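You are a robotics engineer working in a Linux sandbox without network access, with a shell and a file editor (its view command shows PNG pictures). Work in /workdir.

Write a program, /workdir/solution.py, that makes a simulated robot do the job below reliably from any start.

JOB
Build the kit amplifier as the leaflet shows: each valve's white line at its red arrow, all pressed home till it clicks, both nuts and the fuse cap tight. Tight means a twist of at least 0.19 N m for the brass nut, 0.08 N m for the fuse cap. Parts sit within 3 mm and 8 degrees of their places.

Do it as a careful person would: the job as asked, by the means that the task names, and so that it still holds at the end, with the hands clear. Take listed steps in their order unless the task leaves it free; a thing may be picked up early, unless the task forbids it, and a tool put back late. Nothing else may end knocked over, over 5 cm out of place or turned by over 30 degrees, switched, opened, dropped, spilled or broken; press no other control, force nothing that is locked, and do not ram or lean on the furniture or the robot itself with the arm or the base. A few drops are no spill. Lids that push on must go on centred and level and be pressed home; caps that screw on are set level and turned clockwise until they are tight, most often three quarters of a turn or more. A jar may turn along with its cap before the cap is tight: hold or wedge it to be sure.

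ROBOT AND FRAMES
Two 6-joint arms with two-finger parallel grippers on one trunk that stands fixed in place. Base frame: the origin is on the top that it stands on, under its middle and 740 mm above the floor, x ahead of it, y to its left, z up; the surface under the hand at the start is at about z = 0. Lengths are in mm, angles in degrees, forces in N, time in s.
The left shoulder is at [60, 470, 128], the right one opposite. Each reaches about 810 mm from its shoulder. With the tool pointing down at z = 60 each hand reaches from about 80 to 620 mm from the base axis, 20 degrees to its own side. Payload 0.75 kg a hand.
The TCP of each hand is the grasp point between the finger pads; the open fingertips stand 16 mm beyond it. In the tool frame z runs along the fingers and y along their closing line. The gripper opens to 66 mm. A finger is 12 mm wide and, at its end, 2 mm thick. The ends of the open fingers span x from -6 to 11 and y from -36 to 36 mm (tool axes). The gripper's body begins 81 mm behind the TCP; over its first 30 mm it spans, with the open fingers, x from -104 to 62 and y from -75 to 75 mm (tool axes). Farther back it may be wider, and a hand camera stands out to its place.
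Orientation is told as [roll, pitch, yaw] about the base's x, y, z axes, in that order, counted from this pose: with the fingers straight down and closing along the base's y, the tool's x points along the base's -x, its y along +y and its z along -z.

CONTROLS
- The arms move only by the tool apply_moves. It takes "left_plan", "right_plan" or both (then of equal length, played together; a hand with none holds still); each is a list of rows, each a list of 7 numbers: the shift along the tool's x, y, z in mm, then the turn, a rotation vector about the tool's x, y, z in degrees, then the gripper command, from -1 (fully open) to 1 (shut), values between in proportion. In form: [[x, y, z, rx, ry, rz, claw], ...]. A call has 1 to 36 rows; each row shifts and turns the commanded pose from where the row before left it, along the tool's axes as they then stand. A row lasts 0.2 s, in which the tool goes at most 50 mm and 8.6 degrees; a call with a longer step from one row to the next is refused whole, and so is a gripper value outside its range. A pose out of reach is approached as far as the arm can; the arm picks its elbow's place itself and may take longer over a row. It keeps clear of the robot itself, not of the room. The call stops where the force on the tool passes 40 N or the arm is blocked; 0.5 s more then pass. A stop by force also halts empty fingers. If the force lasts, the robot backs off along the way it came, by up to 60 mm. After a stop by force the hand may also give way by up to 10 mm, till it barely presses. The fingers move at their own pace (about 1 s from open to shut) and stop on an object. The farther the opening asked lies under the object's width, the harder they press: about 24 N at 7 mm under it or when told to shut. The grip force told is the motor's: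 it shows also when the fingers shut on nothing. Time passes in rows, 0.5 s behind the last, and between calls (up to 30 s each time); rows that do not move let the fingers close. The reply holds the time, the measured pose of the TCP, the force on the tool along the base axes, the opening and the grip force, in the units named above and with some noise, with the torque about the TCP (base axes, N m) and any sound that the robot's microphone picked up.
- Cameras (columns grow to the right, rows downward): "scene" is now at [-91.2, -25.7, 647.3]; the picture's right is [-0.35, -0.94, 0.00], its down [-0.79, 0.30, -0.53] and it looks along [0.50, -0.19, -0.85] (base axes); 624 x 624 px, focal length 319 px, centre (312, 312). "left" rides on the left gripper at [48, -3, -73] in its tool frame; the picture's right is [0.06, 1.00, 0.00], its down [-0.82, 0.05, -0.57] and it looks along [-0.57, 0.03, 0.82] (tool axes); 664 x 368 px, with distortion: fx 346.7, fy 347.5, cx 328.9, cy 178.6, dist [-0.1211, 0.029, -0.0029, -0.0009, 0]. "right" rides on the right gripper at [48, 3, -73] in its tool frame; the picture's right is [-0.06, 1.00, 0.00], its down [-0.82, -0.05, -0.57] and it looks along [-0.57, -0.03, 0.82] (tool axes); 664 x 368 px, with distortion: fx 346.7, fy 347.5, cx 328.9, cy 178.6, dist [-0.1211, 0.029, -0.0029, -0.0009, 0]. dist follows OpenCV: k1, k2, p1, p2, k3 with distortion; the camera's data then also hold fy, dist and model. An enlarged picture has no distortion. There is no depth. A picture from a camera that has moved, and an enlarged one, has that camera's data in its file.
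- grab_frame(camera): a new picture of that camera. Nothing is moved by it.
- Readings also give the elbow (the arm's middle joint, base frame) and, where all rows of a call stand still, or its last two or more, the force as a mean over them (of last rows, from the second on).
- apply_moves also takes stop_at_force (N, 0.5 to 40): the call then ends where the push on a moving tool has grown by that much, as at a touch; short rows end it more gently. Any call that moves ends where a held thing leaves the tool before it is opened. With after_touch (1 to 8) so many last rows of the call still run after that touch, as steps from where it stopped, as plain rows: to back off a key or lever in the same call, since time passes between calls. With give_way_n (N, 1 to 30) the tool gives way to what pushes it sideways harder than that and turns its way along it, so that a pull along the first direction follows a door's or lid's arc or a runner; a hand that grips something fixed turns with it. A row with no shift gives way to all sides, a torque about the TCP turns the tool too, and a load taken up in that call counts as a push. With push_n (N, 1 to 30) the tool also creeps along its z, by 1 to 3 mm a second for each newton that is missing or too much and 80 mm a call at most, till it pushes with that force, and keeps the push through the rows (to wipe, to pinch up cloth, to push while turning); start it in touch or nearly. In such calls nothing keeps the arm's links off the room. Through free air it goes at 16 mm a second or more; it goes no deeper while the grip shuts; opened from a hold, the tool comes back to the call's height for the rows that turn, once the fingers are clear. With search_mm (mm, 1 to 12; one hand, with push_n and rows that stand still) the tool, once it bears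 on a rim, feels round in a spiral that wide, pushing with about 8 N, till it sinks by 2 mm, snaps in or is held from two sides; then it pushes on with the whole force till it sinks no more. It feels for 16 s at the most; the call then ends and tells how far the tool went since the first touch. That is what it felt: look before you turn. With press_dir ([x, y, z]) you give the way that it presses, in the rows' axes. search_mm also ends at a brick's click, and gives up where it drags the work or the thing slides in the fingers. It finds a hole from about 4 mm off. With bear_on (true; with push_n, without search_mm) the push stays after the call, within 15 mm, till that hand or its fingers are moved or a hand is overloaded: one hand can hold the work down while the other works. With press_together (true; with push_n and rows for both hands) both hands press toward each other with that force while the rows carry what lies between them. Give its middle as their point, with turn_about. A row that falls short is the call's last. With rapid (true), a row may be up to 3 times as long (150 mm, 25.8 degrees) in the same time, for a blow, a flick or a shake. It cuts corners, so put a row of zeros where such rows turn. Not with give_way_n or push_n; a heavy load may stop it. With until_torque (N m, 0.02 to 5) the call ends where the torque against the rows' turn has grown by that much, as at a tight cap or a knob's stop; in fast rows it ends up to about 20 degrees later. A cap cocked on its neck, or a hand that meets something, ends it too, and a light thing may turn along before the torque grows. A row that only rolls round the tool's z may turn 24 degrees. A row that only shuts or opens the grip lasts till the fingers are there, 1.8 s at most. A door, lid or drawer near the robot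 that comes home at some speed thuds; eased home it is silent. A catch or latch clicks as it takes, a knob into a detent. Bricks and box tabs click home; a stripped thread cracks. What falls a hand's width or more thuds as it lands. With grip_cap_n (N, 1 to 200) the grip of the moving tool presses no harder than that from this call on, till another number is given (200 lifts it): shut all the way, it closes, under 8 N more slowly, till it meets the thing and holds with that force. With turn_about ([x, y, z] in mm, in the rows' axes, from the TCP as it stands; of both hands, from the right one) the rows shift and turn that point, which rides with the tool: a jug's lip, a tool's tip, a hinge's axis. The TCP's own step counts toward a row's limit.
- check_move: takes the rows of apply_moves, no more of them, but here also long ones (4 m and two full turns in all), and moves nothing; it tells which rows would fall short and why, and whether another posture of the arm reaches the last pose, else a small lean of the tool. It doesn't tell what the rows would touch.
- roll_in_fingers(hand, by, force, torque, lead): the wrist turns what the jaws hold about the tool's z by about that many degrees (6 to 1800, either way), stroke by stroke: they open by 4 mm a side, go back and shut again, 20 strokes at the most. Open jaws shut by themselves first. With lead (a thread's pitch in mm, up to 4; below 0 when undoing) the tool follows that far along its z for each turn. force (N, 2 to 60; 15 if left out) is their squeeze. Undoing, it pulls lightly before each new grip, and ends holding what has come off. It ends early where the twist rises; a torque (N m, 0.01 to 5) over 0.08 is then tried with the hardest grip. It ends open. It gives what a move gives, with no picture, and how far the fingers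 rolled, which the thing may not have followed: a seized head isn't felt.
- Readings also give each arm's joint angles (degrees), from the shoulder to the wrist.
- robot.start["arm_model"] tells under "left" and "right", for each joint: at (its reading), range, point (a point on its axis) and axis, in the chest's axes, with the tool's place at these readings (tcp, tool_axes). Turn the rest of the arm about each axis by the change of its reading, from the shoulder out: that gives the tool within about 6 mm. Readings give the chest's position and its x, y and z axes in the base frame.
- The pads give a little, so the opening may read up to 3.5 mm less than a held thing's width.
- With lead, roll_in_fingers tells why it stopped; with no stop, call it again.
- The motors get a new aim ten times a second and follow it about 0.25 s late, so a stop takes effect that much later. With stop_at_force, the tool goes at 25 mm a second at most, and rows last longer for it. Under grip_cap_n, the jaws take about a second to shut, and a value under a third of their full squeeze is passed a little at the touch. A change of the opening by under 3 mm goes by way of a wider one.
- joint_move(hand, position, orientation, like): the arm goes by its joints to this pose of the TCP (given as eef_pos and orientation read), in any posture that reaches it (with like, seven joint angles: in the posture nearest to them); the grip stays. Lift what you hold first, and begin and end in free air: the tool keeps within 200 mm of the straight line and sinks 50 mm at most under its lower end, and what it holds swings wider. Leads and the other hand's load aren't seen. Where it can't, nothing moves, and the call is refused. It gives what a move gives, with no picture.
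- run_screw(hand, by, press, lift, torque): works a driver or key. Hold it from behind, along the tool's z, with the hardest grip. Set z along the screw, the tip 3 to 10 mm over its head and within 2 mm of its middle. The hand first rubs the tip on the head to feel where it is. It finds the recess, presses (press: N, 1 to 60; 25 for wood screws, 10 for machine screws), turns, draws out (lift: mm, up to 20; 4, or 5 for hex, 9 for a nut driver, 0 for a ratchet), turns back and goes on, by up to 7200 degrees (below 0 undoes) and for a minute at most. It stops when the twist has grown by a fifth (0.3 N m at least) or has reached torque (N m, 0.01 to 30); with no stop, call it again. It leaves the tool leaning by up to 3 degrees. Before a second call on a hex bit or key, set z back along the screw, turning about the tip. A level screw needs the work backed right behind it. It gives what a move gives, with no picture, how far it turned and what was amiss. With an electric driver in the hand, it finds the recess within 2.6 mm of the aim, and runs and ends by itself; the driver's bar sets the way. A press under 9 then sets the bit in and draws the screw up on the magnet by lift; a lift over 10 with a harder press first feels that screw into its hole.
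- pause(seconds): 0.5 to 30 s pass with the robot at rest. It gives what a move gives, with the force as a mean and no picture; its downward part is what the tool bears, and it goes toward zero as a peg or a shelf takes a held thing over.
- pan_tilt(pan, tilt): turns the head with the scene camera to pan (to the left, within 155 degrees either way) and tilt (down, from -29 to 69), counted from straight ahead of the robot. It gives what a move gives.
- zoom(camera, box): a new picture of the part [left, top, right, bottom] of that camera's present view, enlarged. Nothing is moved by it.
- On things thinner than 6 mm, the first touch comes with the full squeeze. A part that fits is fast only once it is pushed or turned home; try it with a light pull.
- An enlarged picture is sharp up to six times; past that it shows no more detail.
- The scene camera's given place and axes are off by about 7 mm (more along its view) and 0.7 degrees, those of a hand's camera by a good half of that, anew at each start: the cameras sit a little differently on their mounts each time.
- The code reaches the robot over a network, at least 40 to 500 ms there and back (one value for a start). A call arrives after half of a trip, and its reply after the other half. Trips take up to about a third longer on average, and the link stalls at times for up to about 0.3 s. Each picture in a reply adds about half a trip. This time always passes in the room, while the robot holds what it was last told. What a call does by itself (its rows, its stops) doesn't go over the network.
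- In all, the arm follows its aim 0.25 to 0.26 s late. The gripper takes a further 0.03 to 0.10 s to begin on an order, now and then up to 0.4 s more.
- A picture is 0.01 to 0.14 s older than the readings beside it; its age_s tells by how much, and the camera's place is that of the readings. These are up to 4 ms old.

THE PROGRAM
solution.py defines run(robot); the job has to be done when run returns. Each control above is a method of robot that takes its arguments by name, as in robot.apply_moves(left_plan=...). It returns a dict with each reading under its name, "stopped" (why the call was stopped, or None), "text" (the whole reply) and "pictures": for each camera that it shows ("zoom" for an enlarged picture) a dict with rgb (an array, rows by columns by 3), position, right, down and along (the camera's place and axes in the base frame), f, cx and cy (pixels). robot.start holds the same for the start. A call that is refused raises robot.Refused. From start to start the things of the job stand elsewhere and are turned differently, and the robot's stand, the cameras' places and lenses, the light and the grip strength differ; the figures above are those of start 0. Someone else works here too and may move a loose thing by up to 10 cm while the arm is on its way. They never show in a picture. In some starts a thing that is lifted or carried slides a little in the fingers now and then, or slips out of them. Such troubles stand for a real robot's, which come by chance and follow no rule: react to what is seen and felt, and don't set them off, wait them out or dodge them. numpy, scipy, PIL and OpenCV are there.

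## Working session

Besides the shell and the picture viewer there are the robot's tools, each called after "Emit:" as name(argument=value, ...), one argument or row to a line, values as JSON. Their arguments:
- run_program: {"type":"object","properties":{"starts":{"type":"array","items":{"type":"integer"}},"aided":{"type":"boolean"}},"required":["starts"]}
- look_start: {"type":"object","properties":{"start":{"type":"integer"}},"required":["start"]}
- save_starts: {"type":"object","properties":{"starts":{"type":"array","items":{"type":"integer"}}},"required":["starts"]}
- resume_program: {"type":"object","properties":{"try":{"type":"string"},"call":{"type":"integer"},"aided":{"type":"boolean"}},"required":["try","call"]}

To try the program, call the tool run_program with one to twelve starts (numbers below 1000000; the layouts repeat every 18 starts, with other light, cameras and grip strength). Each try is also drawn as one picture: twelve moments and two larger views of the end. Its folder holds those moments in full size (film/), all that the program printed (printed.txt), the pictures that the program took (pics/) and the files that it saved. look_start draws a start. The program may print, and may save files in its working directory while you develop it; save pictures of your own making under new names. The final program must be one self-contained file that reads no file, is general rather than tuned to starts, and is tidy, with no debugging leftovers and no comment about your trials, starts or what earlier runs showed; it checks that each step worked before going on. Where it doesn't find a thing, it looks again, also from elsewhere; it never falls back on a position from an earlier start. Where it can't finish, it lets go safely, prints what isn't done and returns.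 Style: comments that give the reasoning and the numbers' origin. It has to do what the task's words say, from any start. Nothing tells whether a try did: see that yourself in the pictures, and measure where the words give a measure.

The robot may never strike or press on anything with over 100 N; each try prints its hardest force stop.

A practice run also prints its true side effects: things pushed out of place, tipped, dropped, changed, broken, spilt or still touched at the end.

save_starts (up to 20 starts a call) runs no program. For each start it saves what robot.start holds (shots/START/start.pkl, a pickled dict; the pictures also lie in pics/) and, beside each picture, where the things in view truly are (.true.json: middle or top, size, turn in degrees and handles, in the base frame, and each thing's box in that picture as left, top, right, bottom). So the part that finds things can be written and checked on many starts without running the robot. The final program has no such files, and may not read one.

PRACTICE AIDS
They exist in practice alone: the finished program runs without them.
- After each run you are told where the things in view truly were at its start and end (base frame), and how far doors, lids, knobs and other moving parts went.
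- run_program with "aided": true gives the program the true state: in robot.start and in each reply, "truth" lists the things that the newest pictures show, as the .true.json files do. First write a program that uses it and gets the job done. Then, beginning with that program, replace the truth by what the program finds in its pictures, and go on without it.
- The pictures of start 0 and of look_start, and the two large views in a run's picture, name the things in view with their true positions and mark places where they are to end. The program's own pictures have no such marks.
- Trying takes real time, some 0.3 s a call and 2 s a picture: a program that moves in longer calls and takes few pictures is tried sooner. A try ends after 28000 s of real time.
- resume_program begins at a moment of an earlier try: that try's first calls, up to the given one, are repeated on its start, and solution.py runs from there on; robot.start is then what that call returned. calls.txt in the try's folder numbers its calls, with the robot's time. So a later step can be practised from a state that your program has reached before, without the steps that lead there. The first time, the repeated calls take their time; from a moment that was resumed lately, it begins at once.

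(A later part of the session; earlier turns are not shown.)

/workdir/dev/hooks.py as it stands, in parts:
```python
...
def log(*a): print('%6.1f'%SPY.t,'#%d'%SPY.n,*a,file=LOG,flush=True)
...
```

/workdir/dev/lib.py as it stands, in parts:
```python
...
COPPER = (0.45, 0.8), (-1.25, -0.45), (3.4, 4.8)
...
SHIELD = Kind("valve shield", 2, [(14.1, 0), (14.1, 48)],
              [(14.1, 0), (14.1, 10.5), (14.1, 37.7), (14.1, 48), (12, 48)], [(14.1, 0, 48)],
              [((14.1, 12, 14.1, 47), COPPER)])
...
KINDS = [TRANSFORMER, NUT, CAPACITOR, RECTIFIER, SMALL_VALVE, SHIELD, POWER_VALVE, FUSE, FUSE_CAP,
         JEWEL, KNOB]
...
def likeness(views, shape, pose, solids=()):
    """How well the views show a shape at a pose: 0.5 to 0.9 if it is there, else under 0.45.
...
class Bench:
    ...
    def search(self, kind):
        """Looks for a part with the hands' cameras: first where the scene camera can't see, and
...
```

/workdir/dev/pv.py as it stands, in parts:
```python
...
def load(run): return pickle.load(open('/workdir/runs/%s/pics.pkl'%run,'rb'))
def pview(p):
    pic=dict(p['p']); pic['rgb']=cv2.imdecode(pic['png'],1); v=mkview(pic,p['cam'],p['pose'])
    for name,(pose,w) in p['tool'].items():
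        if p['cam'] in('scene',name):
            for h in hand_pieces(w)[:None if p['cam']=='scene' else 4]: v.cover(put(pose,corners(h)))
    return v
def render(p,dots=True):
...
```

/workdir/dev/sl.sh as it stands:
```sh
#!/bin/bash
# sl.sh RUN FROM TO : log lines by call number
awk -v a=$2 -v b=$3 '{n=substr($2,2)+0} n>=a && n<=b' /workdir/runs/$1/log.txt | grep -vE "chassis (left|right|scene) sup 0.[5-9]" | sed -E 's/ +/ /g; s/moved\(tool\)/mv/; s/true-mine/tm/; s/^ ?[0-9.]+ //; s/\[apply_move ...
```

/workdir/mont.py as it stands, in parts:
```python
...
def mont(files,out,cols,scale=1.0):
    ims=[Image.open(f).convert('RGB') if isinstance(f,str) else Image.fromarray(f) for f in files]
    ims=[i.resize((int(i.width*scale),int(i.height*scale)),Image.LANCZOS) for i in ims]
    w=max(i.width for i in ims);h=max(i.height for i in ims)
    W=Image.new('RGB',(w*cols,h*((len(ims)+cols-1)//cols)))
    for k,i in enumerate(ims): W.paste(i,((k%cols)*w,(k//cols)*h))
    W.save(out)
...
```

```bash
cd /workdir; cat > tmp/k5.py <<'E'
import re,glob,sys
K=sys.argv[1]
for f in sorted(glob.glob('/workdir/runs/%s_*/log.txt'%sys.argv[2])):
    cur=None
    for l in open(f):
        if 'MOUNT ' in l or 'TROUBLE' in l or 'PICK' in l or 'TIGHTEN' in l or 'PRESS HOME' in l:
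            if cur: print(*cur,l.split('TROUBLE')[1][:30] if 'TROUBLE' in l else '')
            cur=[f.split('start')[1][:-8]+l.split()[1]] if re.search('MOUNT %s \['%K,l) else None
        if not cur: continue
        m=re.search(r'dip\(\d+\) (-?[\d.]+)',l)
        if m: cur.append(m.group(1))
        m=re.search(r'(lower -?\d+|press \d+( \{.*\})?) +\[([^\]]*)\]',l)
        if m: v=m.group(3).split(); cur.append(('L' if 'lower' in l else 'S' if 'search' in l else 'P')+v[2]+('(%.0f)'%(float(v[0])**2+float(v[1])**2)**.5 if float(v[0])**2+float(v[1])**2>6 else ''))
        if 'heard: snap' in l: cur.append('*')
        if 'heard: pop' in l: cur.append('POP')
        m=re.search(r'inserted (\w+).*lean (\d+)',l)
        if m: cur.append('%s^%s'%(m.group(1)[0],m.group(2)))
E
for k in fuse "fuse cap" "lamp lens" "pointer knob" "valve shield" "rectifier valve"; do echo "== $k"; python3 tmp/k5.py "$k" 023 | tr '\n' ';'; echo; done
```

```text
== fuse
72#1099 -3.4 L0.6 P0.5 T^1 ;73#880 1.1 -0.1 -1.6 L5.4(16) P5.6(16) S-3.1(11) F^1 -4.5 L-3.6 P-8.(5) P-8.2(4) S-10.2(4) F^2  the fuse does not go home ['m;74#1047 -4.1 L-0.9 P-0.8 T^1 ;75#829 -5.0 L0.6 P0.6 T^1 ;76#872 -3.0 L-1.8 P-1.9(2) T^1 ;77#1019 -4.3 L0.1 P-0.1 T^0 ;78#974 -3.8 L0. P0. T^0 ;80#967 0.5 -4.4 L0.2 P0.1 T^1 ;82#1017 -3.7 L-0.5 P-0.5 T^0 ;84#1001 -3.3 L-2.1 P-2.2 T^1 ;
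== fuse cap
72#1118 -2.8 -2.8 L-0.1 P-0.2 T^1 ;74#1071 -3.9 -4.2 L-0.8 P-0.9 T^1 ;75#856 -6.0 -1.9 -1.8 -4.3 L-2. P-2.4 T^0 ;76#894 -4.3 -0.0 0.0 -0.5 0.4 -5.2 L-0.2 P-0.2 T^1 ;77#1042 -4.6 -4.6 L-0.2 P-0.3 T^1 ;78#998 -4.9 -3.4 L0.3 P0.2 T^1 ;80#995 -6.1 -0.2 -0.9 L-0.4 P-0.5 T^12 ;82#1038 -4.5 -3.7 L-1.5 P-1.6 T^13 ;84#1029 -4.1 -3.4 L-1.4 P-1.3 T^25 ;
== lamp lens
72#1220 -3.0 * L1.6 T^12 ;74#1168 -1.9 * L2.1 T^12 ;75#971 -5.7 * L1.9 T^12 ;76#1014 -1.7 -1.9 -2.8 * L-1.3 T^12 ;77#1157 -2.6 * L1. T^0 ;78#1095 -2.3 * L1.3 T^0 ;80#1110 -2.7 * L-0.6 T^13 ;82#1131 -3.1 * L2.5 T^13 ;84#1164 -2.9 * L3.8 T^12 ;
== pointer knob
72#1260 -2.3 * L0.4 T^0 ;74#1200 -3.3 * L1. T^2 ;75#994 -1.7 * L1.4 T^0 ;76#1047 1.0 1.0 1.0 1.0 0.9 1.2 1.1 1.1 * S1.2 T^1 ;77#1201 -2.8 * L0.5 T^1 ;77#1223 -4.2 * L0.7 T^12 POP ;78#1118 -4.2 * L1.6 T^1 ;80#1137 -4.8 * L0.3 T^1 ;80#1162  no clear way ['route', 'trave;82#1156 1.4 1.4 1.3 1.1 * L1.7 T^1 ;84#1194 1.8 -3.3 * L2.2 T^1 ;
== valve shield
72#805 -4.1 -4.0 L2.7 * L1.2 T^1 ;72#841 -5.8 POP -3.3 L2.2 T^1 ;73#741  the valve shield has swung in;73#772 -3.5 -3.9 L2.1 * L-1. T^1 ;73#797 -3.8 -2.9 L0.7 L-1.9 * P-3.5 T^0 ;74#739  the valve shield has swung in;74#770 -5.4 POP -2.5 L5. T^5 ;74#867 -3.2 1.0 POP -6.1 L1.7 T^1 ;75#677 -3.5 -5.1 L2.3 * L-0.9 T^1 ;75#710 -6.9 -4.2 L1.9 * L-0.4 T^11 ;76#621 -3.8 -1.0 L1.2 L-1.1 * P-1.4 T^2 ;76#662 -3.9 POP 2.1 -4.0 * L2.1 T^11 ;77#843 -4.7 -3.8 L1.3 * L0.3 T^12 ;77#874 -5.3 -4.9 L1.6 * L0.4 T^13 ;78#675 -2.1 1.2 POP -3.6 L2. T^1 ;78#755 -3.6 POP -0.7 -0.6 -1.1 -0.8 -1.5 L2. T^9 ;80#740 -2.7 -5.0 L2.2 * L1.3 T^0 ;80#781 -5.0 POP -0.2 -0.2 L0.9 T^13 ;82#762 -4.9 -3.7 L0.8 * L-0.3 T^1 ;82#889 -3.4 -3.3 L2.3 * L-0.3 T^0 ;83#665  the valve shield has swung in;84#785 -4.2 -2.5 L1.7 * L-1.3 T^0 ;84#819 -2.2 1.5 POP -3.6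 L3.2 T^1 ;
== rectifier valve
72#593 2.2 2.1 0.1 0.2 0.2 0.0 0.3 0.5 S11.1(14) F^2 0.2 0.5 -3.3 * L1.2(5) T^4 ;73#661 -3.5 * L-1.9 T^1 ;74#638 -3.6 L1.9 * P1.(3) T^13 ;75#572 -3.6 L-0.6 * P-1.6(3) T^13 ;76#544 -2.9 * L0.7 T^2 ;77#676 0.2 -4.1 L1.1 * P0.7 T^0 ;78#560 0.9 -4.5 * L1.3(3) T^1 ;80#636 -3.6 * L1.5 T^13 ;82#623 -4.7 * L0.2 T^1 ;83#556 -4.8 * L0.5 T^0 ;84#612 1.6 1.6 1.6 1.5 1.9 -3.2 * L1.7 T^1 ;/workdir/tmp/k5.py:8: SyntaxWarning: invalid escape sequence '\['
  cur=[f.split('start')[1][:-8]+l.split()[1]] if re.search('MOUNT %s \['%K,l) else None
/workdir/tmp/k5.py:8: SyntaxWarning: invalid escape sequence '\['
  cur=[f.split('start')[1][:-8]+l.split()[1]] if re.search('MOUNT %s \['%K,l) else None
/workdir/tmp/k5.py:8: SyntaxWarning: invalid escape sequence '\['
  cur=[f.split('start')[1][:-8]+l.split()[1]] if re.search('MOUNT %s \['%K,l) else None
/workdir/tmp/k5.py:8: SyntaxWarning: invalid escape sequence '\['
  cur=[f.split('start')[1][:-8]+l.split()[1]] if re.search('MOUNT %s \['%K,l) else None
/workdir/tmp/k5.py:8: SyntaxWarning: invalid escape sequence '\['
  cur=[f.split('start')[1][:-8]+l.split()[1]] if re.search('MOUNT %s \['%K,l) else None
/workdir/tmp/k5.py:8: SyntaxWarning: invalid escape sequence '\['
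  cur=[f.split('start')[1][:-8]+l.split()[1]] if re.search('MOUNT %s \['%K,l) else None
```

```bash
cd /workdir; sed -i "s/'MOUNT %s \\\\\['/r'MOUNT %s \\\\['/" tmp/k5.py; cat > tmp/k3.py <<'E'
import sys; sys.path[:0]=['/workdir/dev']
from pv import *
ims=[]
for run,ns in [('023_start73',[882,901]),('023_start72',[1101]),('023_start80',[969])]:
    P=load(run)
    for n in ns:
        p=min([p for p in P if p['cam']=='right' or p['cam']=='left'],key=lambda p:abs(p['n']-n)); im=render(p,False); print(p['n'],p['tag'],[ (t['centre'],t.get('tilt'),t.get('foot_top_z')) for t in p['truth'] if t['name']=='fuse'],p['tool']['right'][0][:3,3]); ims.append(cv2.resize(im[40:260,200:460],None,fx=1.6,fy=1.6,interpolation=cv2.INTER_CUBIC))
mont(ims,'/workdir/tmp/v.png',4,0.8)
E
python3 tmp/k3.py; sed -n 1,60p src/70_plan.py
```

```text
882 sight_chassis [([172.0, -250.0, 93.0], 0, [77.0, 109.0])] [ 171.1 -248.8  118.7]
901 sight_chassis [([166.0, -253.0, 107.0], 65, [97.0, 117.0])] [ 169.8 -243.2  124. ]
1102 sight_chassis [([337.0, -238.0, 95.0], 1, [79.0, 111.0])] [ 338.1 -240.6  119.6]
969 sight_chassis [([263.0, -134.0, 97.0], 1, [81.0, 113.0])] [ 265.2 -137.8  121.5]


# ---------------------------------------------------------------------------------------------
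# Choosing hands, grasps and ways. Costs are rough measures of risk: 1 is worth avoiding.
# ---------------------------------------------------------------------------------------------

# Where the pads meet a part: the height on its axis, and how far beyond the TCP that lies. The
# second grip is for where the first has no room. The rectifier rolls on its bulge, so it is
# taken by its straight top.
GRIPS = {TRANSFORMER: [(28, 6), (26, 11)], NUT: [(9, 11), (10, 12.5)],
         CAPACITOR: [(41, 5), (38, 11)], RECTIFIER: [(88, 11), (63, 11)],
         SMALL_VALVE: [(38, 6), (36, 11)], SHIELD: [(38, 6), (36, 11)],
         POWER_VALVE: [(57, 5), (57, 11)], FUSE: [(28, 12), (27, 14.5)],
         FUSE_CAP: [(22, 10), (24, 12)], JEWEL: [(7.5, 12), (8, 13.5)], KNOB: [(11, 10), (12, 12)]}
KEYED = (*BASES, KNOB)
# Setting a part down on the way and taking it up again; laying it out in the open before that.
DETOUR, LAYING_OUT = 3.0, 17.0


def girth(kind, grasp):
    """The part's width between the pads, whose ends lie about 10 mm beyond the TCP."""
    height = grasp[..., 2, 3] + 10 * grasp[..., 2, 2]
    return 2 * np.interp(height[..., None] + (-5, 0, 5), *kind.profile.T[::-1]).max(-1)


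def standoff(kind, grasp):
    """How far back along the tool the fingertips are well clear of a part (35 mm at least)."""
    depths = (grasp[..., :3, 2] @ kind.points.T).min(-1) - (grasp[..., :3, 2] * grasp[..., :3, 3]).sum(-1)
    return np.maximum(26.5 - depths, 35)


def backed(tools, distances):
    tools = np.array(tools)
    tools[..., :3, 3] -= np.asarray(distances)[..., None] * tools[..., :3, 2]
    return tools


def lift_off(arm, tool):
    """Where a hand goes with a part just gripped: up, and outward if it is beside the arm's base."""
    outward = (tool[:3, 3] - arm.shoulder) * (1, 1, 0)
    return shift(*12 * unit(outward) * (length(outward) < 165)) @ lifted(tool, 25)


def cheapest(costs):
    return np.unravel_index(costs.argmin(), costs.shape)


class Place:
    """Where a part belongs: its pose on the chassis, and the heights above that pose at which
    its foot meets a rim on the way down."""

    def __init__(self, kind, at, foot, rims):
        self.kind, self.seat, self.rims = kind, shift(*at, foot), [rim - foot for rim in rims]


class Planner:
    """Weighs the ways to bring parts of one kind to their places.

    A table holds a cost for each grasp: a row for each grip and tilt, a column for each azimuth
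    about the part's axis. A grasp is the tool's pose in the part's frame.
```

View /workdir/tmp/v.png

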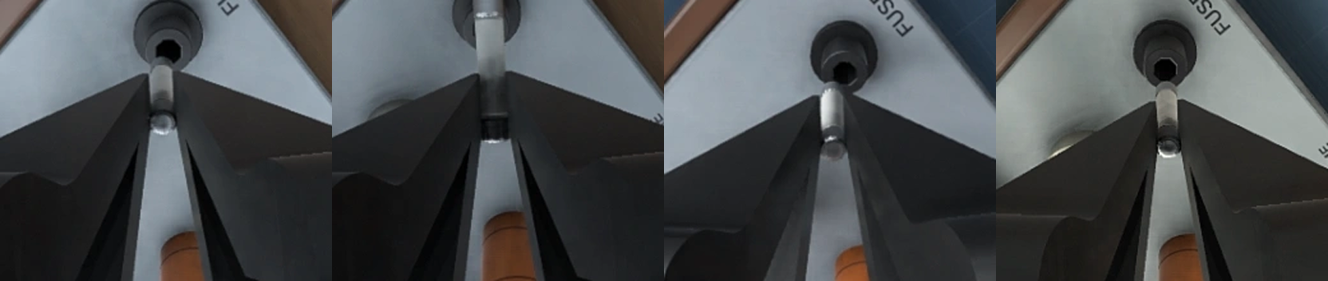

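```bash
cd /workdir; dev/sl.sh 023_start73 600 636 140; echo; dev/sl.sh 023_start78 74 104 140; echo;  dev/sl.sh 023_start73 949 1000 120 | grep -vE "RECOVER|SURVEY|permits"; echo; dev/sl.sh 023_start82 1186 1277 120 | grep -vE "END|RECOVER|SURVEY" | uniq -f1 | head -30;  echo; dev/sl.sh 023_start80 1150 1210 120 | grep -vE "END|RECOVER|SURVEY" | head -14
```

```text
#601 look confirm 0.76 mv [-0.1 0.1 0. ] turn 0.5 w 45.8 tm [0.2 0.2 0.5] yaw 94 tilt 0 z [51.0, 109.0]
#601 mounted tm [0. 0.2 0.5] yaw 94 tilt 0 z [51.0, 109.0] likeness 0.76
#601 PICK rectifier valve right at [ 481.9 -402. 17.3] lean 89 tilt 60 open 51.0 score 0.62
#603 look locate 0.62 mv [ 2.9 -0.7 2.5] turn 0.5 w 50.5 tm [1.8 1. 1.2] yaw 107 tilt 87 z [-6.0, 41.0]
#610 look check_hold 0.54 mv [ 0.6 -0.6 0.4] turn 0.3 w 31.0 tm [2.6 1. 0.1] yaw 74 tilt 87 z [18.0, 65.0]
#610 SET DOWN [ 45. -215. 0.]
#611  the held thing left the tool
#611 TROUBLE  the held thing left the tool; the commanded pose is now the measured one ['follow', 'travel', 'set_down', 'deliver', 'advance'
#611 RECOVER
#613 TROUBLE out of reach ['reach', 'line', 'empty', 'recover', 'build']
#613 RECOVER
#613 SURVEY
#624 missing [] racks 3 leaflets 2 fallen ['rectifier valve'] min score 0.64
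#624 PICK rectifier valve right at [ 477.8 -397.7 17.3] lean 88 tilt 60 open 51.0 score 0.64
#626 look locate 0.60 mv [ 2.8 -1.6 1.8] turn 0.3 w 50.6 tm [2.5 2. 1. ] yaw 97 tilt 87 z [-8.0, 44.0]
#634 look check_hold 0.55 mv [0.9 0. 0.7] turn 0.8 w 30.9 tm [3.9 1. 0.4] yaw 119 tilt 87 z [15.0, 67.0]
#634 SET DOWN [ 75. -185. 0.]

#74 dip(2) 4.5 miss [ 1.1 -1.5] F [-1.1, -4.7, -1.3] [0.14, 0.08, -0.01] w 54.1 
#76 PICK transformer right at [ 76. -99.3 22. ] lean 0 tilt 0 open 66.0 score 0.84
#79 look locate 0.79 mv [-1.4 1.6 -0.1] turn 0.0 w 66.3 tm [-0.2 -0. -0.3] yaw 129 tilt 0 z [0.0, 44.0]
#84 MOUNT transformer [113. 58.]
#85  the held thing left the tool
#85 TROUBLE  the held thing left the tool; the commanded pose is now the measured one ['follow', 'travel', 'mount', 'deliver', 'advance']
#85 RECOVER
#88 SURVEY
#99 missing [] racks 3 leaflets 2 fallen ['small valve'] min score 0.55
#99 PICK transformer right at [ 80.4 -79.8 22. ] lean 0 tilt 0 open 66.0 score 0.86
#101 look locate 0.80 mv [-0.4 -0.4 -0. ] turn 0.0 w 65.6 tm [ 1.2 0.2 -0.2] yaw 66 tilt 0 z [0.0, 44.0]

#949 missing ['fuse'] racks 3 leaflets 2 fallen [] min score 0.84
#949 SEARCH fuse
#955 PICK fuse right at [ 125.9 -606.1 16. ] lean 0 tilt 0 open 24.0 score 0.61
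#958 look locate -0.10 mv [12. -6.9 -0. ] turn 0.0 w 24.6 no truth
#959 TROUBLE the fuse is not where it was seen ['locate', 'pick', 'deliver', 'advance', 'build']
#970 missing ['fuse'] racks 3 leaflets 2 fallen [] min score 0.84
#970 SEARCH fuse
#974 PICK fuse right at [ 160.1 -562.6 16. ] lean 0 tilt 12 open 24.0 score 0.68
#976 look locate 0.06 mv [-9.4 11. -2. ] turn 0.0 w 24.3 no truth
#977 TROUBLE the fuse is not where it was seen ['locate', 'pick', 'deliver', 'advance', 'build']
#988 missing [] racks 3 leaflets 2 fallen ['fuse'] min score 0.83
#988 TROUBLE no hand can get at it ['deliver', 'advance', 'build', 'run', 'run']
#998 missing [] racks 3 leaflets 2 fallen ['fuse'] min score 0.83
#998 TROUBLE no hand can get at it ['deliver', 'advance', 'build', 'run', 'run']

#1189 dip(5) 1.1 miss [-0.3 0.3] [-0.7 0.6 12.4 0.2 -0.3 -0. ] F [-0.6, 1.8, 0.4] [-0.04, 0.1, -0.02] w 27.0 
#1191 heard: snap
#1191 lower -2 [ 0.2 -1.2 1.7 0.3 -0.5 -0.2] F [-0.4, 1.1, 1.6] [0.06, 0.02, -0.09] w 27.0 
#1191 inserted True ['snap', 'snap', 'snap'] tool lean 1
#1195 look confirm 0.78 mv [-0.1 0.6 -0.6] turn 1.0 w 46.0 tm [ 0.3 -0.5 0.1] yaw -1 tilt 0 z [53.0, 72.0]
#1195 mounted tm [0.5 0.1 0.7] yaw -1 tilt 0 z [53.0, 72.0] likeness 0.71
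#1195 PICK pointer knob left at [168.3 335.1 9.4] lean 0 tilt 12 open 45.0 score 0.89
#1198 look locate 0.74 mv [-1.8 0.7 0.3] turn 0.0 w 45.0 no truth
#1198 PICK pointer knob left at [166.4 334.8 9.4] lean 0 tilt 12 open 45.0 score 0.89
#1200 look locate 0.76 mv [-1.9 1.2 0.3] turn 0.0 w 45.0 no truth
#1201 [check_move] left hand would fall short: row 7 (row 7: the arm would meet the robot's body; short by 5.0 mm and 0.
#1201 permits False r 172 z 21 lean 12
#1201 PICK pointer knob left at [168.5 334.3 9.5] lean 0 tilt 12 open 45.0 score 0.89
#1203 look locate 0.77 mv [ 0.1 0.1 -0.1] turn 0.0 w 45.0 no truth
#1204 [check_move] left hand would fall short: row 7 (row 7: the arm would meet the robot's body; short by 5.0 mm and 0.
#1204 permits False r 171 z 21 lean 12
#1204 PICK pointer knob left at [168.5 334.5 9.5] lean 0 tilt 12 open 45.0 score 0.89
#1206 look locate 0.75 mv [-0.3 0.2 0.1] turn 0.0 w 45.0 no truth
#1207 [check_move] left hand would fall short: row 7 (row 7: the arm would meet the robot's body; short by 5.0 mm and 0.
#1207 permits False r 172 z 21 lean 12
#1207 PICK pointer knob left at [168.9 334.5 9.5] lean 0 tilt 12 open 45.0 score 0.89
#1209 look locate 0.75 mv [ 0.3 -0.1 -0.1] turn 0.0 w 45.0 no truth
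#1210 [check_move] left hand would fall short: row 7 (row 7: the arm would meet the robot's body; short by 5.0 mm and 0.
#1210 permits False r 171 z 21 lean 12
#1210 PICK pointer knob left at [168.6 334.6 9.5] lean 0 tilt 12 open 45.0 score 0.89
#1212 look locate 0.75 mv [-0.5 0.2 0.1] turn 0.0 w 45.0 no truth
#1213 [check_move] left hand would fall short: row 7 (row 7: the arm would meet the robot's body; short by 5.0 mm and 0.
#1213 permits False r 172 z 21 lean 12
#1213 TROUBLE no grasp suits its place ['deliver', 'advance', 'build', 'run', 'run']
#1224 missing [] racks 3 leaflets 2 fallen [] min score 0.89

#1150 look confirm 0.72 mv [-0.3 -0.2 -0.6] turn 1.0 w 45.0 no truth
#1150 mounted no truth likeness 0.72
#1150 PICK pointer knob left at [556.4 221. 9.3] lean 0 tilt 12 open 45.0 score 0.85
#1152 look locate 0.70 mv [ 0.9 -1. -0.2] turn 0.0 w 45.0 tm [-2.3 0.5 0.6] yaw -18 tilt 0 z [0.0, 19.0]
#1152 PICK pointer knob left at [555.1 220.6 9.4] lean 0 tilt 12 open 45.0 score 0.85
#1154 look locate 0.70 mv [ 0.7 -0.3 -0.2] turn 0.0 w 45.0 tm [-2. 1.2 0.6] yaw -1 tilt 0 z [0.0, 19.0]
#1162 MOUNT pointer knob [ 30. -66.]
#1162 TROUBLE no clear way ['route', 'travel', 'mount', 'deliver', 'advance']
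#1163 SET DOWN [135. 25. 0.]
#1165 look check_hold 0.65 mv [-1. 0.1 -0.1] turn 0.6 w 26.7 tm [ 0.9 -1.7 -1.4] yaw -1 tilt 0 z [12.0, 31.0]
#1169 dip(4) 1.6 miss [ 0.4 -0.3] F [0.0, 0.9, 3.1] [0.09, -0.06, 0.02] w 26.7 
#1182 missing [] racks 3 leaflets 2 fallen [] min score 0.85
#1182 PICK pointer knob right at [135.2 23.3 9.3] lean 0 tilt 0 open 45.0 score 0.85
#1184 look locate 0.78 mv [-1.8 -0.5 -0. ] turn 0.0 w 45.4 tm [-0.8 -1.5 0.4] yaw -1 tilt 0 z [0.0, 19.0]
```

```bash
cd /workdir; sed -n 60,290p src/70_plan.py
```

```text
    about the part's axis. A grasp is the tool's pose in the part's frame.
    """

    def __init__(self, bench, kind):
        self.bench, self.kind, self.tables, self.free_spots = bench, kind, {}, None
        rows = [(*grip, tilt, 0, (0.4 + 1.6 * (kind is RECTIFIER)) * k) for k, grip in enumerate(GRIPS[kind])
                for tilt in (0, 12, -12, 25, -25, 45, -45, 60, -60)]
        self.usual = len(rows)
        # A fallen part, or one close by an arm's base, may leave room only for the very
        # fingertips, at one of its ends or with the edge of the pads.
        rows += [(share * kind.height, 13.5, tilt, 0, 1 + 4 * abs(share - 0.55))
                 for share in (0.25, 0.42, 0.6, 0.85) for tilt in (45, -45, 60, -60, 75, -75, 90, -90)]
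        rows += [(height, 12, tilt, aside, 2.5) for height in (GRIPS[kind][1][0], 0.45 * kind.height)
                 for tilt in (12, -12, 25, -25) for aside in (-3.5, 3.5)]
        self.all_grasps = SPINS @ np.array([shift(z=height) @ turn(1, tilt) @ TOOL_DOWN @ shift(aside, 0, -depth)
                                            for height, depth, tilt, aside, _ in rows])[:, None]
        self.grasps, self.awkward = self.all_grasps[:self.usual], np.array(rows)[:, 4:]
        # Held level, a part swings about pads that are far from its middle.
        self.overhang = abs(np.array(rows)[:, :1] - kind.height / 2) / 20

    def table(self, arm, pose, grasps, rise, but=None, fine=False):
        """The cost of each grasp of a part at a pose, and the opening to come and go with.

        The part must be able to rise by so much. Fine work wants a steady, upright hand.
        """
        key = arm.name, pose.tobytes(), grasps.tobytes()
        if key not in self.tables:
            tools, strain = pose @ grasps, self.bench.strain
            leaning = np.degrees(np.arccos(np.clip(-tools[..., 2, 2], -1, 1)))
            costs = (strain(arm, tools) * (1 if fine else 0.5) + (leaning / (15 if fine else 40)) ** 2
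                     + 0.3 * strain(arm, lifted(tools, rise))
                     + 0.1 * strain(arm, backed(tools, standoff(self.kind, grasps))))
            costs[leaning > 75] = np.inf
            openings, girths = np.zeros(costs.shape), girth(self.kind, grasps).round()
            for width in np.unique(girths[np.isfinite(costs)]):
                these = np.isfinite(costs) & (girths == width)
                extra, openings[these] = self.room(tools[these], width, but, not fine)
                costs[these] += extra
            costs += self.bench.whim * self.bench.chance.random(costs.shape)
            self.spare_base(arm, tools, standoff(self.kind, grasps), costs)
            self.tables[key] = costs, openings
        return self.tables[key]

    @staticmethod
    def spare_base(arm, tools, standoffs, costs):
        """Adds to the costs what the robot's guard round the arm's base forbids.

        To within 5 mm, it keeps five points of the wide open hand so far from four points in
        the base. Grasps that come near that are put to check_move, till the four best are known.
        """
        base = [arm.shoulder * (1, 1, 0) + (x, y, 54) for x in (-18, 29) for y in (-19, 19)]
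        hand = np.array([(4, -33, 12, 1), (4, 33, 12, 1), (1, -42, -44, 1), (1, 42, -44, 1), (-76, 0, -117, 1)])
        placed = (hand @ np.swapaxes(tools, -1, -2))[..., :3]
        gaps = (length(placed[..., None, :] - base).min(-1) - (88, 88, 109, 109, 92)).min(-1)
        costs += np.where(gaps < -9, np.inf, (np.maximum(15 - gaps, 0) / 8) ** 2)
        known = 0
        for k in np.argsort(costs, None)[:np.isfinite(costs).sum() * (gaps.min() < 13)]:
            k = np.unravel_index(k, costs.shape)
            before = backed(tools[k], standoffs[k])
            if gaps[k] > 13 or known < 4 and arm.permits(lifted(before, 60), lifted(before, 30), before,
                                                         tools[k], lift_off(arm, tools[k])):
                known += 1
            else:
                costs[k] = np.inf

    def room(self, tools, width, but, on_table):
        """What the things round a hand cost, and how wide its fingers can open."""
        solids = self.bench.obstacles(but)
        gaps = clearances(solids, tools, BODY_POINTS)
        costs, openings = np.full(len(tools), np.inf), np.zeros(len(tools))
        for margin, needed, cost in ((9, 4, 0), (5, 3, 1), (3, 1.5, 3), (2, -1, 10)):
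            left = np.flatnonzero(np.isinf(costs) & (gaps > 3))
            if len(left):
                opening = min(width + 2 * margin, OPENING)
                # Below the fingertips 1 mm is enough: hence the lift.
                fits = left[clearances(solids, lifted(tools[left], needed - 1),
                                       finger_points(opening)) > needed]
                costs[fits], openings[fits] = cost, opening
        if on_table:
            tips = np.array([(x, side * (width / 2 + out), 13, 1)
                             for x in (-5, 5) for side in (-1, 1) for out in (6, 13)])
            tips = (tips @ tools.transpose(0, 2, 1))[..., :3]
            costs += 8 * (self.bench.cluttered(tips) * (tips[..., 2] < 18)).mean(1)
        return costs + (np.maximum(15 - gaps, 0) / 8) ** 2, openings

    def at_place(self, arm, place, grasps, but):
        """The table for mounting a part."""
        pose = self.bench.chassis @ place.seat
        costs, openings = self.table(arm, pose, grasps, place.rims[0] + 10, but, fine=True)
        # The hand's camera looks along the tool's -x, and should have the chassis before it.
        inward = unit(self.bench.chassis[:2, 3] - pose[:2, 3])
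        return costs + 0.3 * (1 + (pose @ grasps)[..., :2, 0] @ inward), openings

    def stroke(self, arm, part):
        """For screwing a part down: (cost, first grasp, degrees free to turn clockwise, opening)."""
        costs, openings = self.table(arm, part.pose, self.grasps, 10, part, fine=True)
        free = (costs < costs.min(1)[:, None] + 3.5) & (self.bench.strain(arm, part.pose @ self.grasps) < 8)
        steps = np.cumprod([np.roll(free, k, 1) for k in range(29)], 0).sum(0) - 1
        costs = costs.min(1)[:, None] + self.awkward[:self.usual] + 25 / np.maximum(steps, 0.1)
        row, column = cheapest(costs)
        passed = (column - np.arange(max(steps[row, column], 0) + 1)) % len(AZIMUTHS)
        return costs[row, column], self.grasps[row, column], 10 * steps[row, column], openings[row, passed].min()

    def prod(self, arm, part):
        """For pressing on a part's top with the fingertips: (cost, tool pose in its frame)."""
        grasps = SPINS @ np.array([shift(z=self.kind.height) @ turn(1, tilt) @ TOOL_DOWN @ shift(z=-16)
                                   for tilt in (0, 12, -12, 25, -25)])[:, None]
        tools = part.pose @ grasps
        costs = (self.table(arm, part.pose, grasps, 18, part, fine=True)[0]
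                 + length(tools - arm.pose)[..., :3].sum(-1) / 300 + 0.2 * (1 - tools[..., :3, 0] @ arm.pose[:3, 0]))
        return costs.min(), grasps[cheapest(costs)]

    def spots(self, radius):
        """Bare places of a radius on the table, and what each costs."""
        bench = self.bench
        spots = table_spots(bench.mosaic, (0, 560, -560, 480), 30)
        gaps = np.min([solid.gap(spots + 5 * EZ) for solid in bench.obstacles()], 0) - radius
        keep = (gaps > 14) & bench.in_sight(bench.mosaic, spots + 25 * EZ)
        keep &= np.all([length((spots - arm.shoulder)[:, :2]) > 210 for arm in bench.arms], 0)
        spots, gaps = spots[keep], gaps[keep]
        around = spots[:, None] + np.vstack([arc(0, 0, 3, r, 12)[:, :3]
                                             for r in (5, radius, radius + 12)])
        return spots, (20 * bench.cluttered(around).mean(1) + (np.maximum(40 - gaps, 0) / 20) ** 2
                       + bench.whim * bench.chance.random(len(spots)))

    def likely_spots(self, radius, target, *uses):
        """The few spots most worth weighing in full, judged by reach alone; a use is an arm and
        its grasps."""
        if self.free_spots is None or self.free_spots[0] != radius:
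            self.free_spots = radius, *self.spots(radius)
        _, spots, own = self.free_spots
        places = np.array([shift(*spot) for spot in spots]).reshape(-1, 1, 1, 4, 4)
        costs, chosen = own + length(spots - target) / 500, []
        for arm, grasps in uses:
            tools = places @ grasps[:, ::3]
            costs = costs + (0.6 * self.bench.strain(arm, lifted(tools, 20))
                             + 3 * (1 + tools[..., 2, 2])).min((1, 2))
        for k in np.argsort(costs)[:np.isfinite(costs).sum()]:
            if len(chosen) < 3 and all(length(spots[k] - spots[j]) > 50 for j in chosen):
                chosen.append(k)
        return [(shift(*spots[k]), own[k]) for k in chosen]

    def laid_out(self, arm):
        """Yields (cost, pose) for laying the held part flat where a better grasp is free."""
        kind, grasp = self.kind, inverse(arm.hold)
        flat = turn(1, 90) @ shift(*-kind.middle) @ min(SPINS, key=lambda spin: (spin @ grasp)[0, 3])
        flat = SPINS[::3] @ lifted(flat, kind.radius)
        for spot, cost in self.likely_spots(kind.height / 2 + 8, arm.pose[:3, 3], (arm, self.grasps[:5])):
            for pose in spot @ flat:
                down = self.table(arm, pose, grasp[None, None], 15, arm.load)[0].min()
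                # Only a grasp that leans well toward the part's top can stand it up.
                yield cost + down + self.table(arm, pose, self.grasps[14:], 25, arm.load)[0].min(), pose

    def ways(self, part, place, arm, direct):
        """Yields (cost, grasp, opening to take it with, pose to set it down in or None) for an arm.

        If the arm already holds the part, its grasp is given. A part that is round, or whose
        line is yet unknown, can be mounted at any azimuth; else only at the one it was taken at.
        """
        def mounting(costs):
            if self.kind not in KEYED:
                return np.broadcast_to(costs.min(1)[:, None], costs.shape)
            if part.marked:
                return costs
            luck = np.minimum(costs, costs.min() + DETOUR + 1).mean(1)
            return np.broadcast_to(luck[:, None], costs.shape)

        if arm.load is part:
            grasps = (SPINS @ inverse(arm.hold))[None]
            taking, openings = np.where(AZIMUTHS == 0, 0, np.inf)[None], np.zeros((1, 36))
        else:
            at_ease = part.upright and length((part.centre - arm.shoulder)[:2]) > 150
            grasps = self.grasps if at_ease else self.all_grasps
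            taking, openings = self.table(arm, part.pose, grasps, 25, part)
            taking = taking + (self.awkward + self.overhang * (not part.upright))[:len(grasps)]
        if np.isinf(taking).all():
            return
        usable = taking.min(1) < taking.min() + 12
        grasps, taking, openings = grasps[usable], taking[usable], openings[usable]
        if direct:
            costs = taking + mounting(self.at_place(arm, place, grasps, arm.load)[0])
            best = cheapest(costs)
            yield costs[best], grasps[best], openings[best], None
            if costs[best] < taking.min() + DETOUR + 1:
                return
        target = put(self.bench.chassis, place.seat[:3, 3])
        for taker in self.bench.arms:
            later = self.at_place(taker, place, self.grasps, arm.load)[0] + self.awkward[:self.usual]
            if np.isinf(later).all():
                continue
            # By the time it is taken up again its line is known.
            if not (self.kind in KEYED and part.marked):
                later = np.broadcast_to(later.min(1)[:, None], later.shape)
            for spot, cost in self.likely_spots(self.kind.radius, target, (arm, grasps), (taker, self.grasps[:5])):
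                down = self.table(arm, spot, grasps, 15, arm.load)[0]
                up = self.table(taker, spot, self.grasps, 25, arm.load)[0]
                for k, spin in enumerate(SPINS):
                    first = taking + np.roll(down, -k, 1)
                    second = min((np.roll(up, -k, 1) + later).min(), 40)
                    best = cheapest(first)
                    yield DETOUR + cost + first[best] + second, grasps[best], openings[best], spot @ spin

    def best(self, part, place, arms, direct=True):
        """The cheapest way: (cost, arm, grasp, opening, pose to set the part down in or None)."""
        ways = [(way[0], arm, *way[1:]) for arm in arms for way in self.ways(part, place, arm, direct)]
        least = min([way[0] for way in ways], default=np.inf)
        for arm in arms if least > LAYING_OUT and not part.upright else ():
            if arm.load is part:
                ways += [(LAYING_OUT + cost, arm, None, None, pose) for cost, pose in self.laid_out(arm)]
            elif not part.laid_out:
                costs, openings = self.table(arm, part.pose, self.all_grasps, 25, part)
                best = cheapest(costs + self.awkward)
                ways.append((LAYING_OUT + costs[best], arm, self.all_grasps[best], openings[best], None))
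        return min(ways, key=lambda way: way[0], default=(np.inf,))

    def choose(self, parts, places):
        """The part and place to do next, with an eye to the pair that is left, and the way."""
        def vacant(place, part):
            at = put(self.bench.chassis, place.seat[:3, 3])
            return all(length((other.centre - at)[:2]) > 30 for other in parts if other is not part)

        ways = {(part, place): self.best(part, place, self.bench.arms) if vacant(place, part) else (np.inf,)
                for part in parts for place in places}

        def in_all(pair):
            rest = [way[0] for other, way in ways.items() if not set(other) & set(pair)]
            return ways[pair][0] + 0.9 * min(min(rest, default=0), 30)

        pair = min(ways, key=in_all)
        return *pair, ways[pair]
```

```bash
cd /workdir; cat > tmp/k6.py <<'E'
import sys,glob; sys.path[:0]=['/workdir/dev']
from pv import *
S=[]
for f in sorted(glob.glob('/workdir/runs/02[23]_*/pics.pkl')):
    for p in load(f.split('/')[-2]):
        if p.get('tag') in('check_hold','locate','confirm','tighten') and 'seen' in p: p['run']=f.split('/')[-2]; S.append(p)
pickle.dump(S,open('/workdir/tmp/looks.pkl','wb')); print(len(S))
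import collections
D=collections.defaultdict(list)
for p in S:
    k=KINDS[p['kind']]; v=pview(p); a=likeness([v],k,p['seen']); P=k.paints; k.paints=[]; b=likeness([v],k,p['seen']); k.paints=P
    if b-a>0.08 and b>0.5: D[k.name,p['tag']].append('%s#%d %.2f/%.2f'%(p['run'][-2:],p['n'],a,b))
for k,v in D.items(): print(k,v)
for band in [(14.1,12,14.1,47),(14.1,28,14.1,47),(14.1,38,14.1,47),(14.1,48,12,48)]:
    SHIELD.paints=[(band,COPPER)]
    print(band,np.sort([round(likeness([pview(p)],SHIELD,p['seen']),2) for p in S if KINDS[p['kind']] is SHIELD])[:14].round(2).tolist())
E
python3 tmp/k6.py
```

```text
1209
('valve shield', 'confirm') ['49#326 0.64/0.73', '64#141 0.37/0.76', '72#823 0.51/0.77', '73#785 0.36/0.76', '73#816 0.50/0.77', '75#694 0.35/0.75', '76#642 0.59/0.77', '78#702 0.52/0.80', '80#759 0.62/0.79', '82#781 0.47/0.75', '82#907 0.65/0.78', '84#803 0.45/0.76', '84#841 0.64/0.79']
('small valve', 'check_hold') ['50#93 0.54/0.62', '50#131 0.56/0.65', '50#176 0.51/0.63', '50#287 0.50/0.64', '50#317 0.54/0.65']
('small valve', 'confirm') ['50#300 0.55/0.77', '50#331 0.50/0.66', '57#120 0.53/0.67', '59#173 0.56/0.70', '59#296 0.61/0.73', '77#780 0.52/0.69']
('small valve', 'locate') ['50#303 0.49/0.72', '59#192 0.38/0.66']
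('fuse cap', 'tighten') ['50#415 0.59/0.67']
('capacitor', 'locate') ['62#91 0.52/0.79', '80#514 0.59/0.77']
('valve shield', 'check_hold') ['64#125 0.49/0.73', '72#807 0.45/0.74', '73#743 0.32/0.68', '73#774 0.46/0.70', '73#800 0.47/0.58', '74#741 0.39/0.69', '74#772 0.35/0.69', '75#679 0.49/0.71', '82#764 0.62/0.73', '84#787 0.44/0.73']
('valve shield', 'locate') ['72#800 0.65/0.77', '73#792 0.46/0.74', '75#672 0.68/0.78', '84#812 0.60/0.79']
('lamp lens', 'check_hold') ['72#1223 0.33/0.63', '77#1159 0.17/0.57', '84#1166 0.44/0.62']
('pointer knob', 'locate') ['75#1013 0.66/0.75']
('rectifier valve', 'check_hold') ['77#673 0.58/0.67']
('lamp lens', 'confirm') ['77#1172 0.47/0.75', '78#1110 0.53/0.74']
('pointer knob', 'check_hold') ['77#1187 0.46/0.59']
(14.1, 12, 14.1, 47) [-0.28, 0.32, 0.35, 0.35, 0.36, 0.37, 0.39, 0.44, 0.45, 0.45, 0.46, 0.46, 0.47, 0.47]
(14.1, 28, 14.1, 47) [-0.3, 0.35, 0.36, 0.41, 0.45, 0.45, 0.46, 0.46, 0.49, 0.49, 0.5, 0.51, 0.52, 0.52]
(14.1, 38, 14.1, 47) [-0.29, 0.4, 0.42, 0.49, 0.52, 0.53, 0.56, 0.57, 0.58, 0.58, 0.59, 0.61, 0.61, 0.61]
(14.1, 48, 12, 48) [-0.33, 0.39, 0.52, 0.58, 0.58, 0.59, 0.61, 0.64, 0.64, 0.67, 0.67, 0.68, 0.69, 0.69]
```

```bash
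cd /workdir; sed -n '/def survey/,$p' src/60_bench.py; sed -n '/^def mosaic/,/^def /p' src/20_edges.py src/60_bench.py src/38_finding.py
```

```text
    def survey(self):
        """Maps the table from eight enlarged pictures of the scene camera, joined into one."""
        for arm in self.arms:
            self.park(arm)
        self.find_chassis()
        side = int(0.48 * self.overview.focal[0])
        tiles = [[self.zoom("scene", x, y, x + side, y + side) for x in 312 + side * np.arange(-2, 2)]
                 for y in (322 - side, 322)]
        joined = np.vstack([np.hstack([tile["rgb"] for tile in row]) for row in tiles])
        self.mosaic = self.view({**tiles[0][0], "rgb": joined}, "scene")
        self.overview.pose = self.mosaic.pose
        if not self.racks:
            self.map_furniture()
        self.map_parts()

    def map_furniture(self):
        self.wall = min(self.wall, table_end(self.overview) + 4)
        for _ in range(2):
            pose = find_furniture([self.overview, self.mosaic], LEAFLET, range(-24, 25, 2),
                                  (380, 710, -500, 930), self.supports()[:-7])
            self.leaflets += [pose] * (pose is not None)
        for rack in RACKS:
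            pose = find_furniture([self.mosaic], rack, range(-6, 7, 2), TABLE, self.supports()[:-7])
            self.racks += [(rack, pose)] * (pose is not None)

    def map_parts(self):
        """Forgets the parts that are no longer where they were, and finds all that are missing."""
        def gone(part):
            hiding = in_the_way(self.solids(part), view, part.kind, part.pose)
            shown = unhidden(put(part.pose, part.kind.points), view.eye, hiding)
            return (view.shows(view.project(shown)).sum() > 0.5 * len(part.kind.points)
                    and recognised(view, part.kind, part.pose, STANDING, hiding, 2).score < 0.35)

        view = self.mosaic
        self.loose, self.lookalikes = ([part for part in parts if not gone(part)]
                                       for parts in (self.loose, self.lookalikes))
        self.adopt([view], self.missing(), TABLE)
        plate = Solid(self.chassis, PLATE, half=(150, 95))
        self.adopt([view], {kind: 1 for kind in self.missing() if kind in self.lost},
                   np.c_[plate.low, plate.high][:2].ravel(), PLATE)
        # Edges that no known thing explains may be those of something low, like another kit's parts.
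        plain = view.without(self.solids())
        plain.covered = cv2.dilate(plain.covered, np.ones((9, 9)))
        edges = np.clip((view.slopes - 3) / 6, 0, 1) * (plain.covered == 0)
        self.clutter = cv2.GaussianBlur(edges.astype(np.float32), (0, 0), 3 * view.scale(300 * EX))

    def missing(self):
        have = [part.kind for part in self.loose + self.mounted]
        return {kind: kind.count - have.count(kind) for kind in KINDS if have.count(kind) < kind.count}

    def adopt(self, views, wanted, zone, level=0.0):
        found = find_parts(views, wanted, zone, self.supports(), self.racks, self.parts(), level)
        self.loose += found
        self.wall = min([self.wall] + [part.centre[1] - 75 for part in found])
        return found

    def cluttered(self, points):
        """How much unexplained detail the scene camera saw at some points, from 0 to 1."""
        return self.mosaic.sample(self.mosaic.project(points), self.clutter)[..., 0]

    def in_sight(self, view, points):
        """Which points a view shows."""
        shown = view.shows(view.project(points))
        for solid in self.solids():
            shown &= ~solid.hides(points, view.eye)
        return shown

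    def search(self, kind):
        """Looks for a part with the hands' cameras: first where the scene camera can't see, and
        near where it was lost. Failing that, what was turned down before gets another look."""
        x, y = np.meshgrid(np.arange(*TABLE[:2], 20), np.arange(*TABLE[2:], 20))
        spots = np.stack([x.ravel(), y.ravel(), 0.0 * x.ravel() + 14], 1)
        if kind in self.lost:
            spots[Solid(self.chassis, PLATE, half=(150, 95)).gap(spots) < 0, 2] += PLATE
        far = np.min([length(spots - arm.shoulder) for arm in self.arms], 0)
        free = np.min([solid.gap(spots) for solid in self.supports()], 0) > 12
        costs = (3 * length(spots - self.lost[kind]) if kind in self.lost else far)
        order = np.argsort(costs + 600 * self.in_sight(self.mosaic, spots))
        spots = spots[order][(free & (far < 660))[order]]
        while len(spots):
            level = spots[:, 2] == spots[0, 2]
            near = level & (length(spots - spots[0]) < 70)
            middle = spots[near].mean(0)
            view = self.look_from_above(middle)
            if view is not None:
                zone = np.repeat(middle[:2], 2) + (-130, 130, -130, 130)
                if self.adopt([view], {kind: 1}, zone, middle[2] - 14):
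                    return
                near = level & (length(spots - middle) < 110) & self.in_sight(view, spots)
            near[0] = True
            spots = spots[~near]
        doubted = [part for part in self.lookalikes if part.kind is kind]
        if not doubted:
            raise Trouble(f"no {kind.name} is to be found")
        self.lookalikes.remove(doubted[0])
        self.loose.append(doubted[0])

    def look_from_above(self, point):
        """A hand's picture of a point from 230 mm away; None if no hand has a clear view."""
        arm = min(self.arms, key=lambda arm: length(arm.shoulder - point))
        # The camera looks between the fingers at this point of the tool frame.
        aim = put(arm.mount, 230 * unit(np.array([0, -0.2, 1])))
        tilts = np.array([turn(1, tilt) for tilt in (0, 20, -20, 40)])
        tools = (shift(*point) @ SPINS[::3, None, None] @ tilts[:, None] @ SPINS[::3] @ TOOL_DOWN
                 @ shift(*-aim)).reshape(-1, 4, 4)
        eyes = (tools @ arm.mount)[:, :3, 3]
        costs = self.strain(arm, tools) + 8 * (1 - unit(eyes - point)[:, 2])
        hand = np.vstack([BODY_POINTS, finger_points(OPENING)])
        for k in np.argsort(costs)[:min(np.isfinite(costs).sum(), 100)]:
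            if (len(unhidden(point[None], eyes[k], self.supports()))
                    and clearances(self.obstacles(), tools[k:k + 1], hand) > 15):
                self.take_turn(arm)
                arm.set_opening(OPENING)
                with contextlib.suppress(Trouble):
                    self.travel(arm, tools[k])
                    return self.look(arm.name)
        return None

    # Moving about

    def strain(self, arm, tools):
        """What a posture costs: nothing with all joints well within their ranges, infinity beyond.

        The elbow has the widest margin, since the joints jitter when the arm is nearly straight.
        """
        q = joints(arm.shoulder, tools) - self.calibration.offsets(arm.name, np.zeros(6))
        low, high = q - JOINT_LOW, JOINT_HIGH - q
        cramped = np.maximum(1 - np.minimum(low / (20, 20, 45, 30, 20, 20), high / 15), 0)
        cost = cramped ** 2 @ (4, 4, 7, 4, 4, 2) + (q[..., 3] / 60) ** 2
        possible = (np.minimum(low, high) > 3).all(-1) & (arm.elbow_y(q) > self.wall + 6)
        return np.where(possible, cost, np.inf)

    @staticmethod
    def home(arm):
        """Where a hand waits: out of the other's way and of the scene camera's view of the table."""
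        return pointing_down((300, arm.shoulder[1], 280))

    def park(self, arm):
        if length(arm.pose[:3, 3] - self.home(arm)[:3, 3]) > 60:
            self.travel(arm, self.home(arm))

    def take_turn(self, arm):
        for other in self.arms:
            if other is not arm:
                self.park(other)

    def travel(self, arm, goal):
        """Takes a hand, and what it holds, through free air to a pose."""
        width = arm.width if arm.load else max(arm.width, (1 - arm.claw) * OPENING / 2)
        points = [BODY_POINTS, finger_points(width)]
        if arm.load:
            points.append(put(arm.hold, arm.load.kind.points))
        arm.sync()
        stops = route(arm, goal, self.obstacles(arm.load), np.vstack(points), self.wall)
        arm.follow(arm.sweep(*stops))
```

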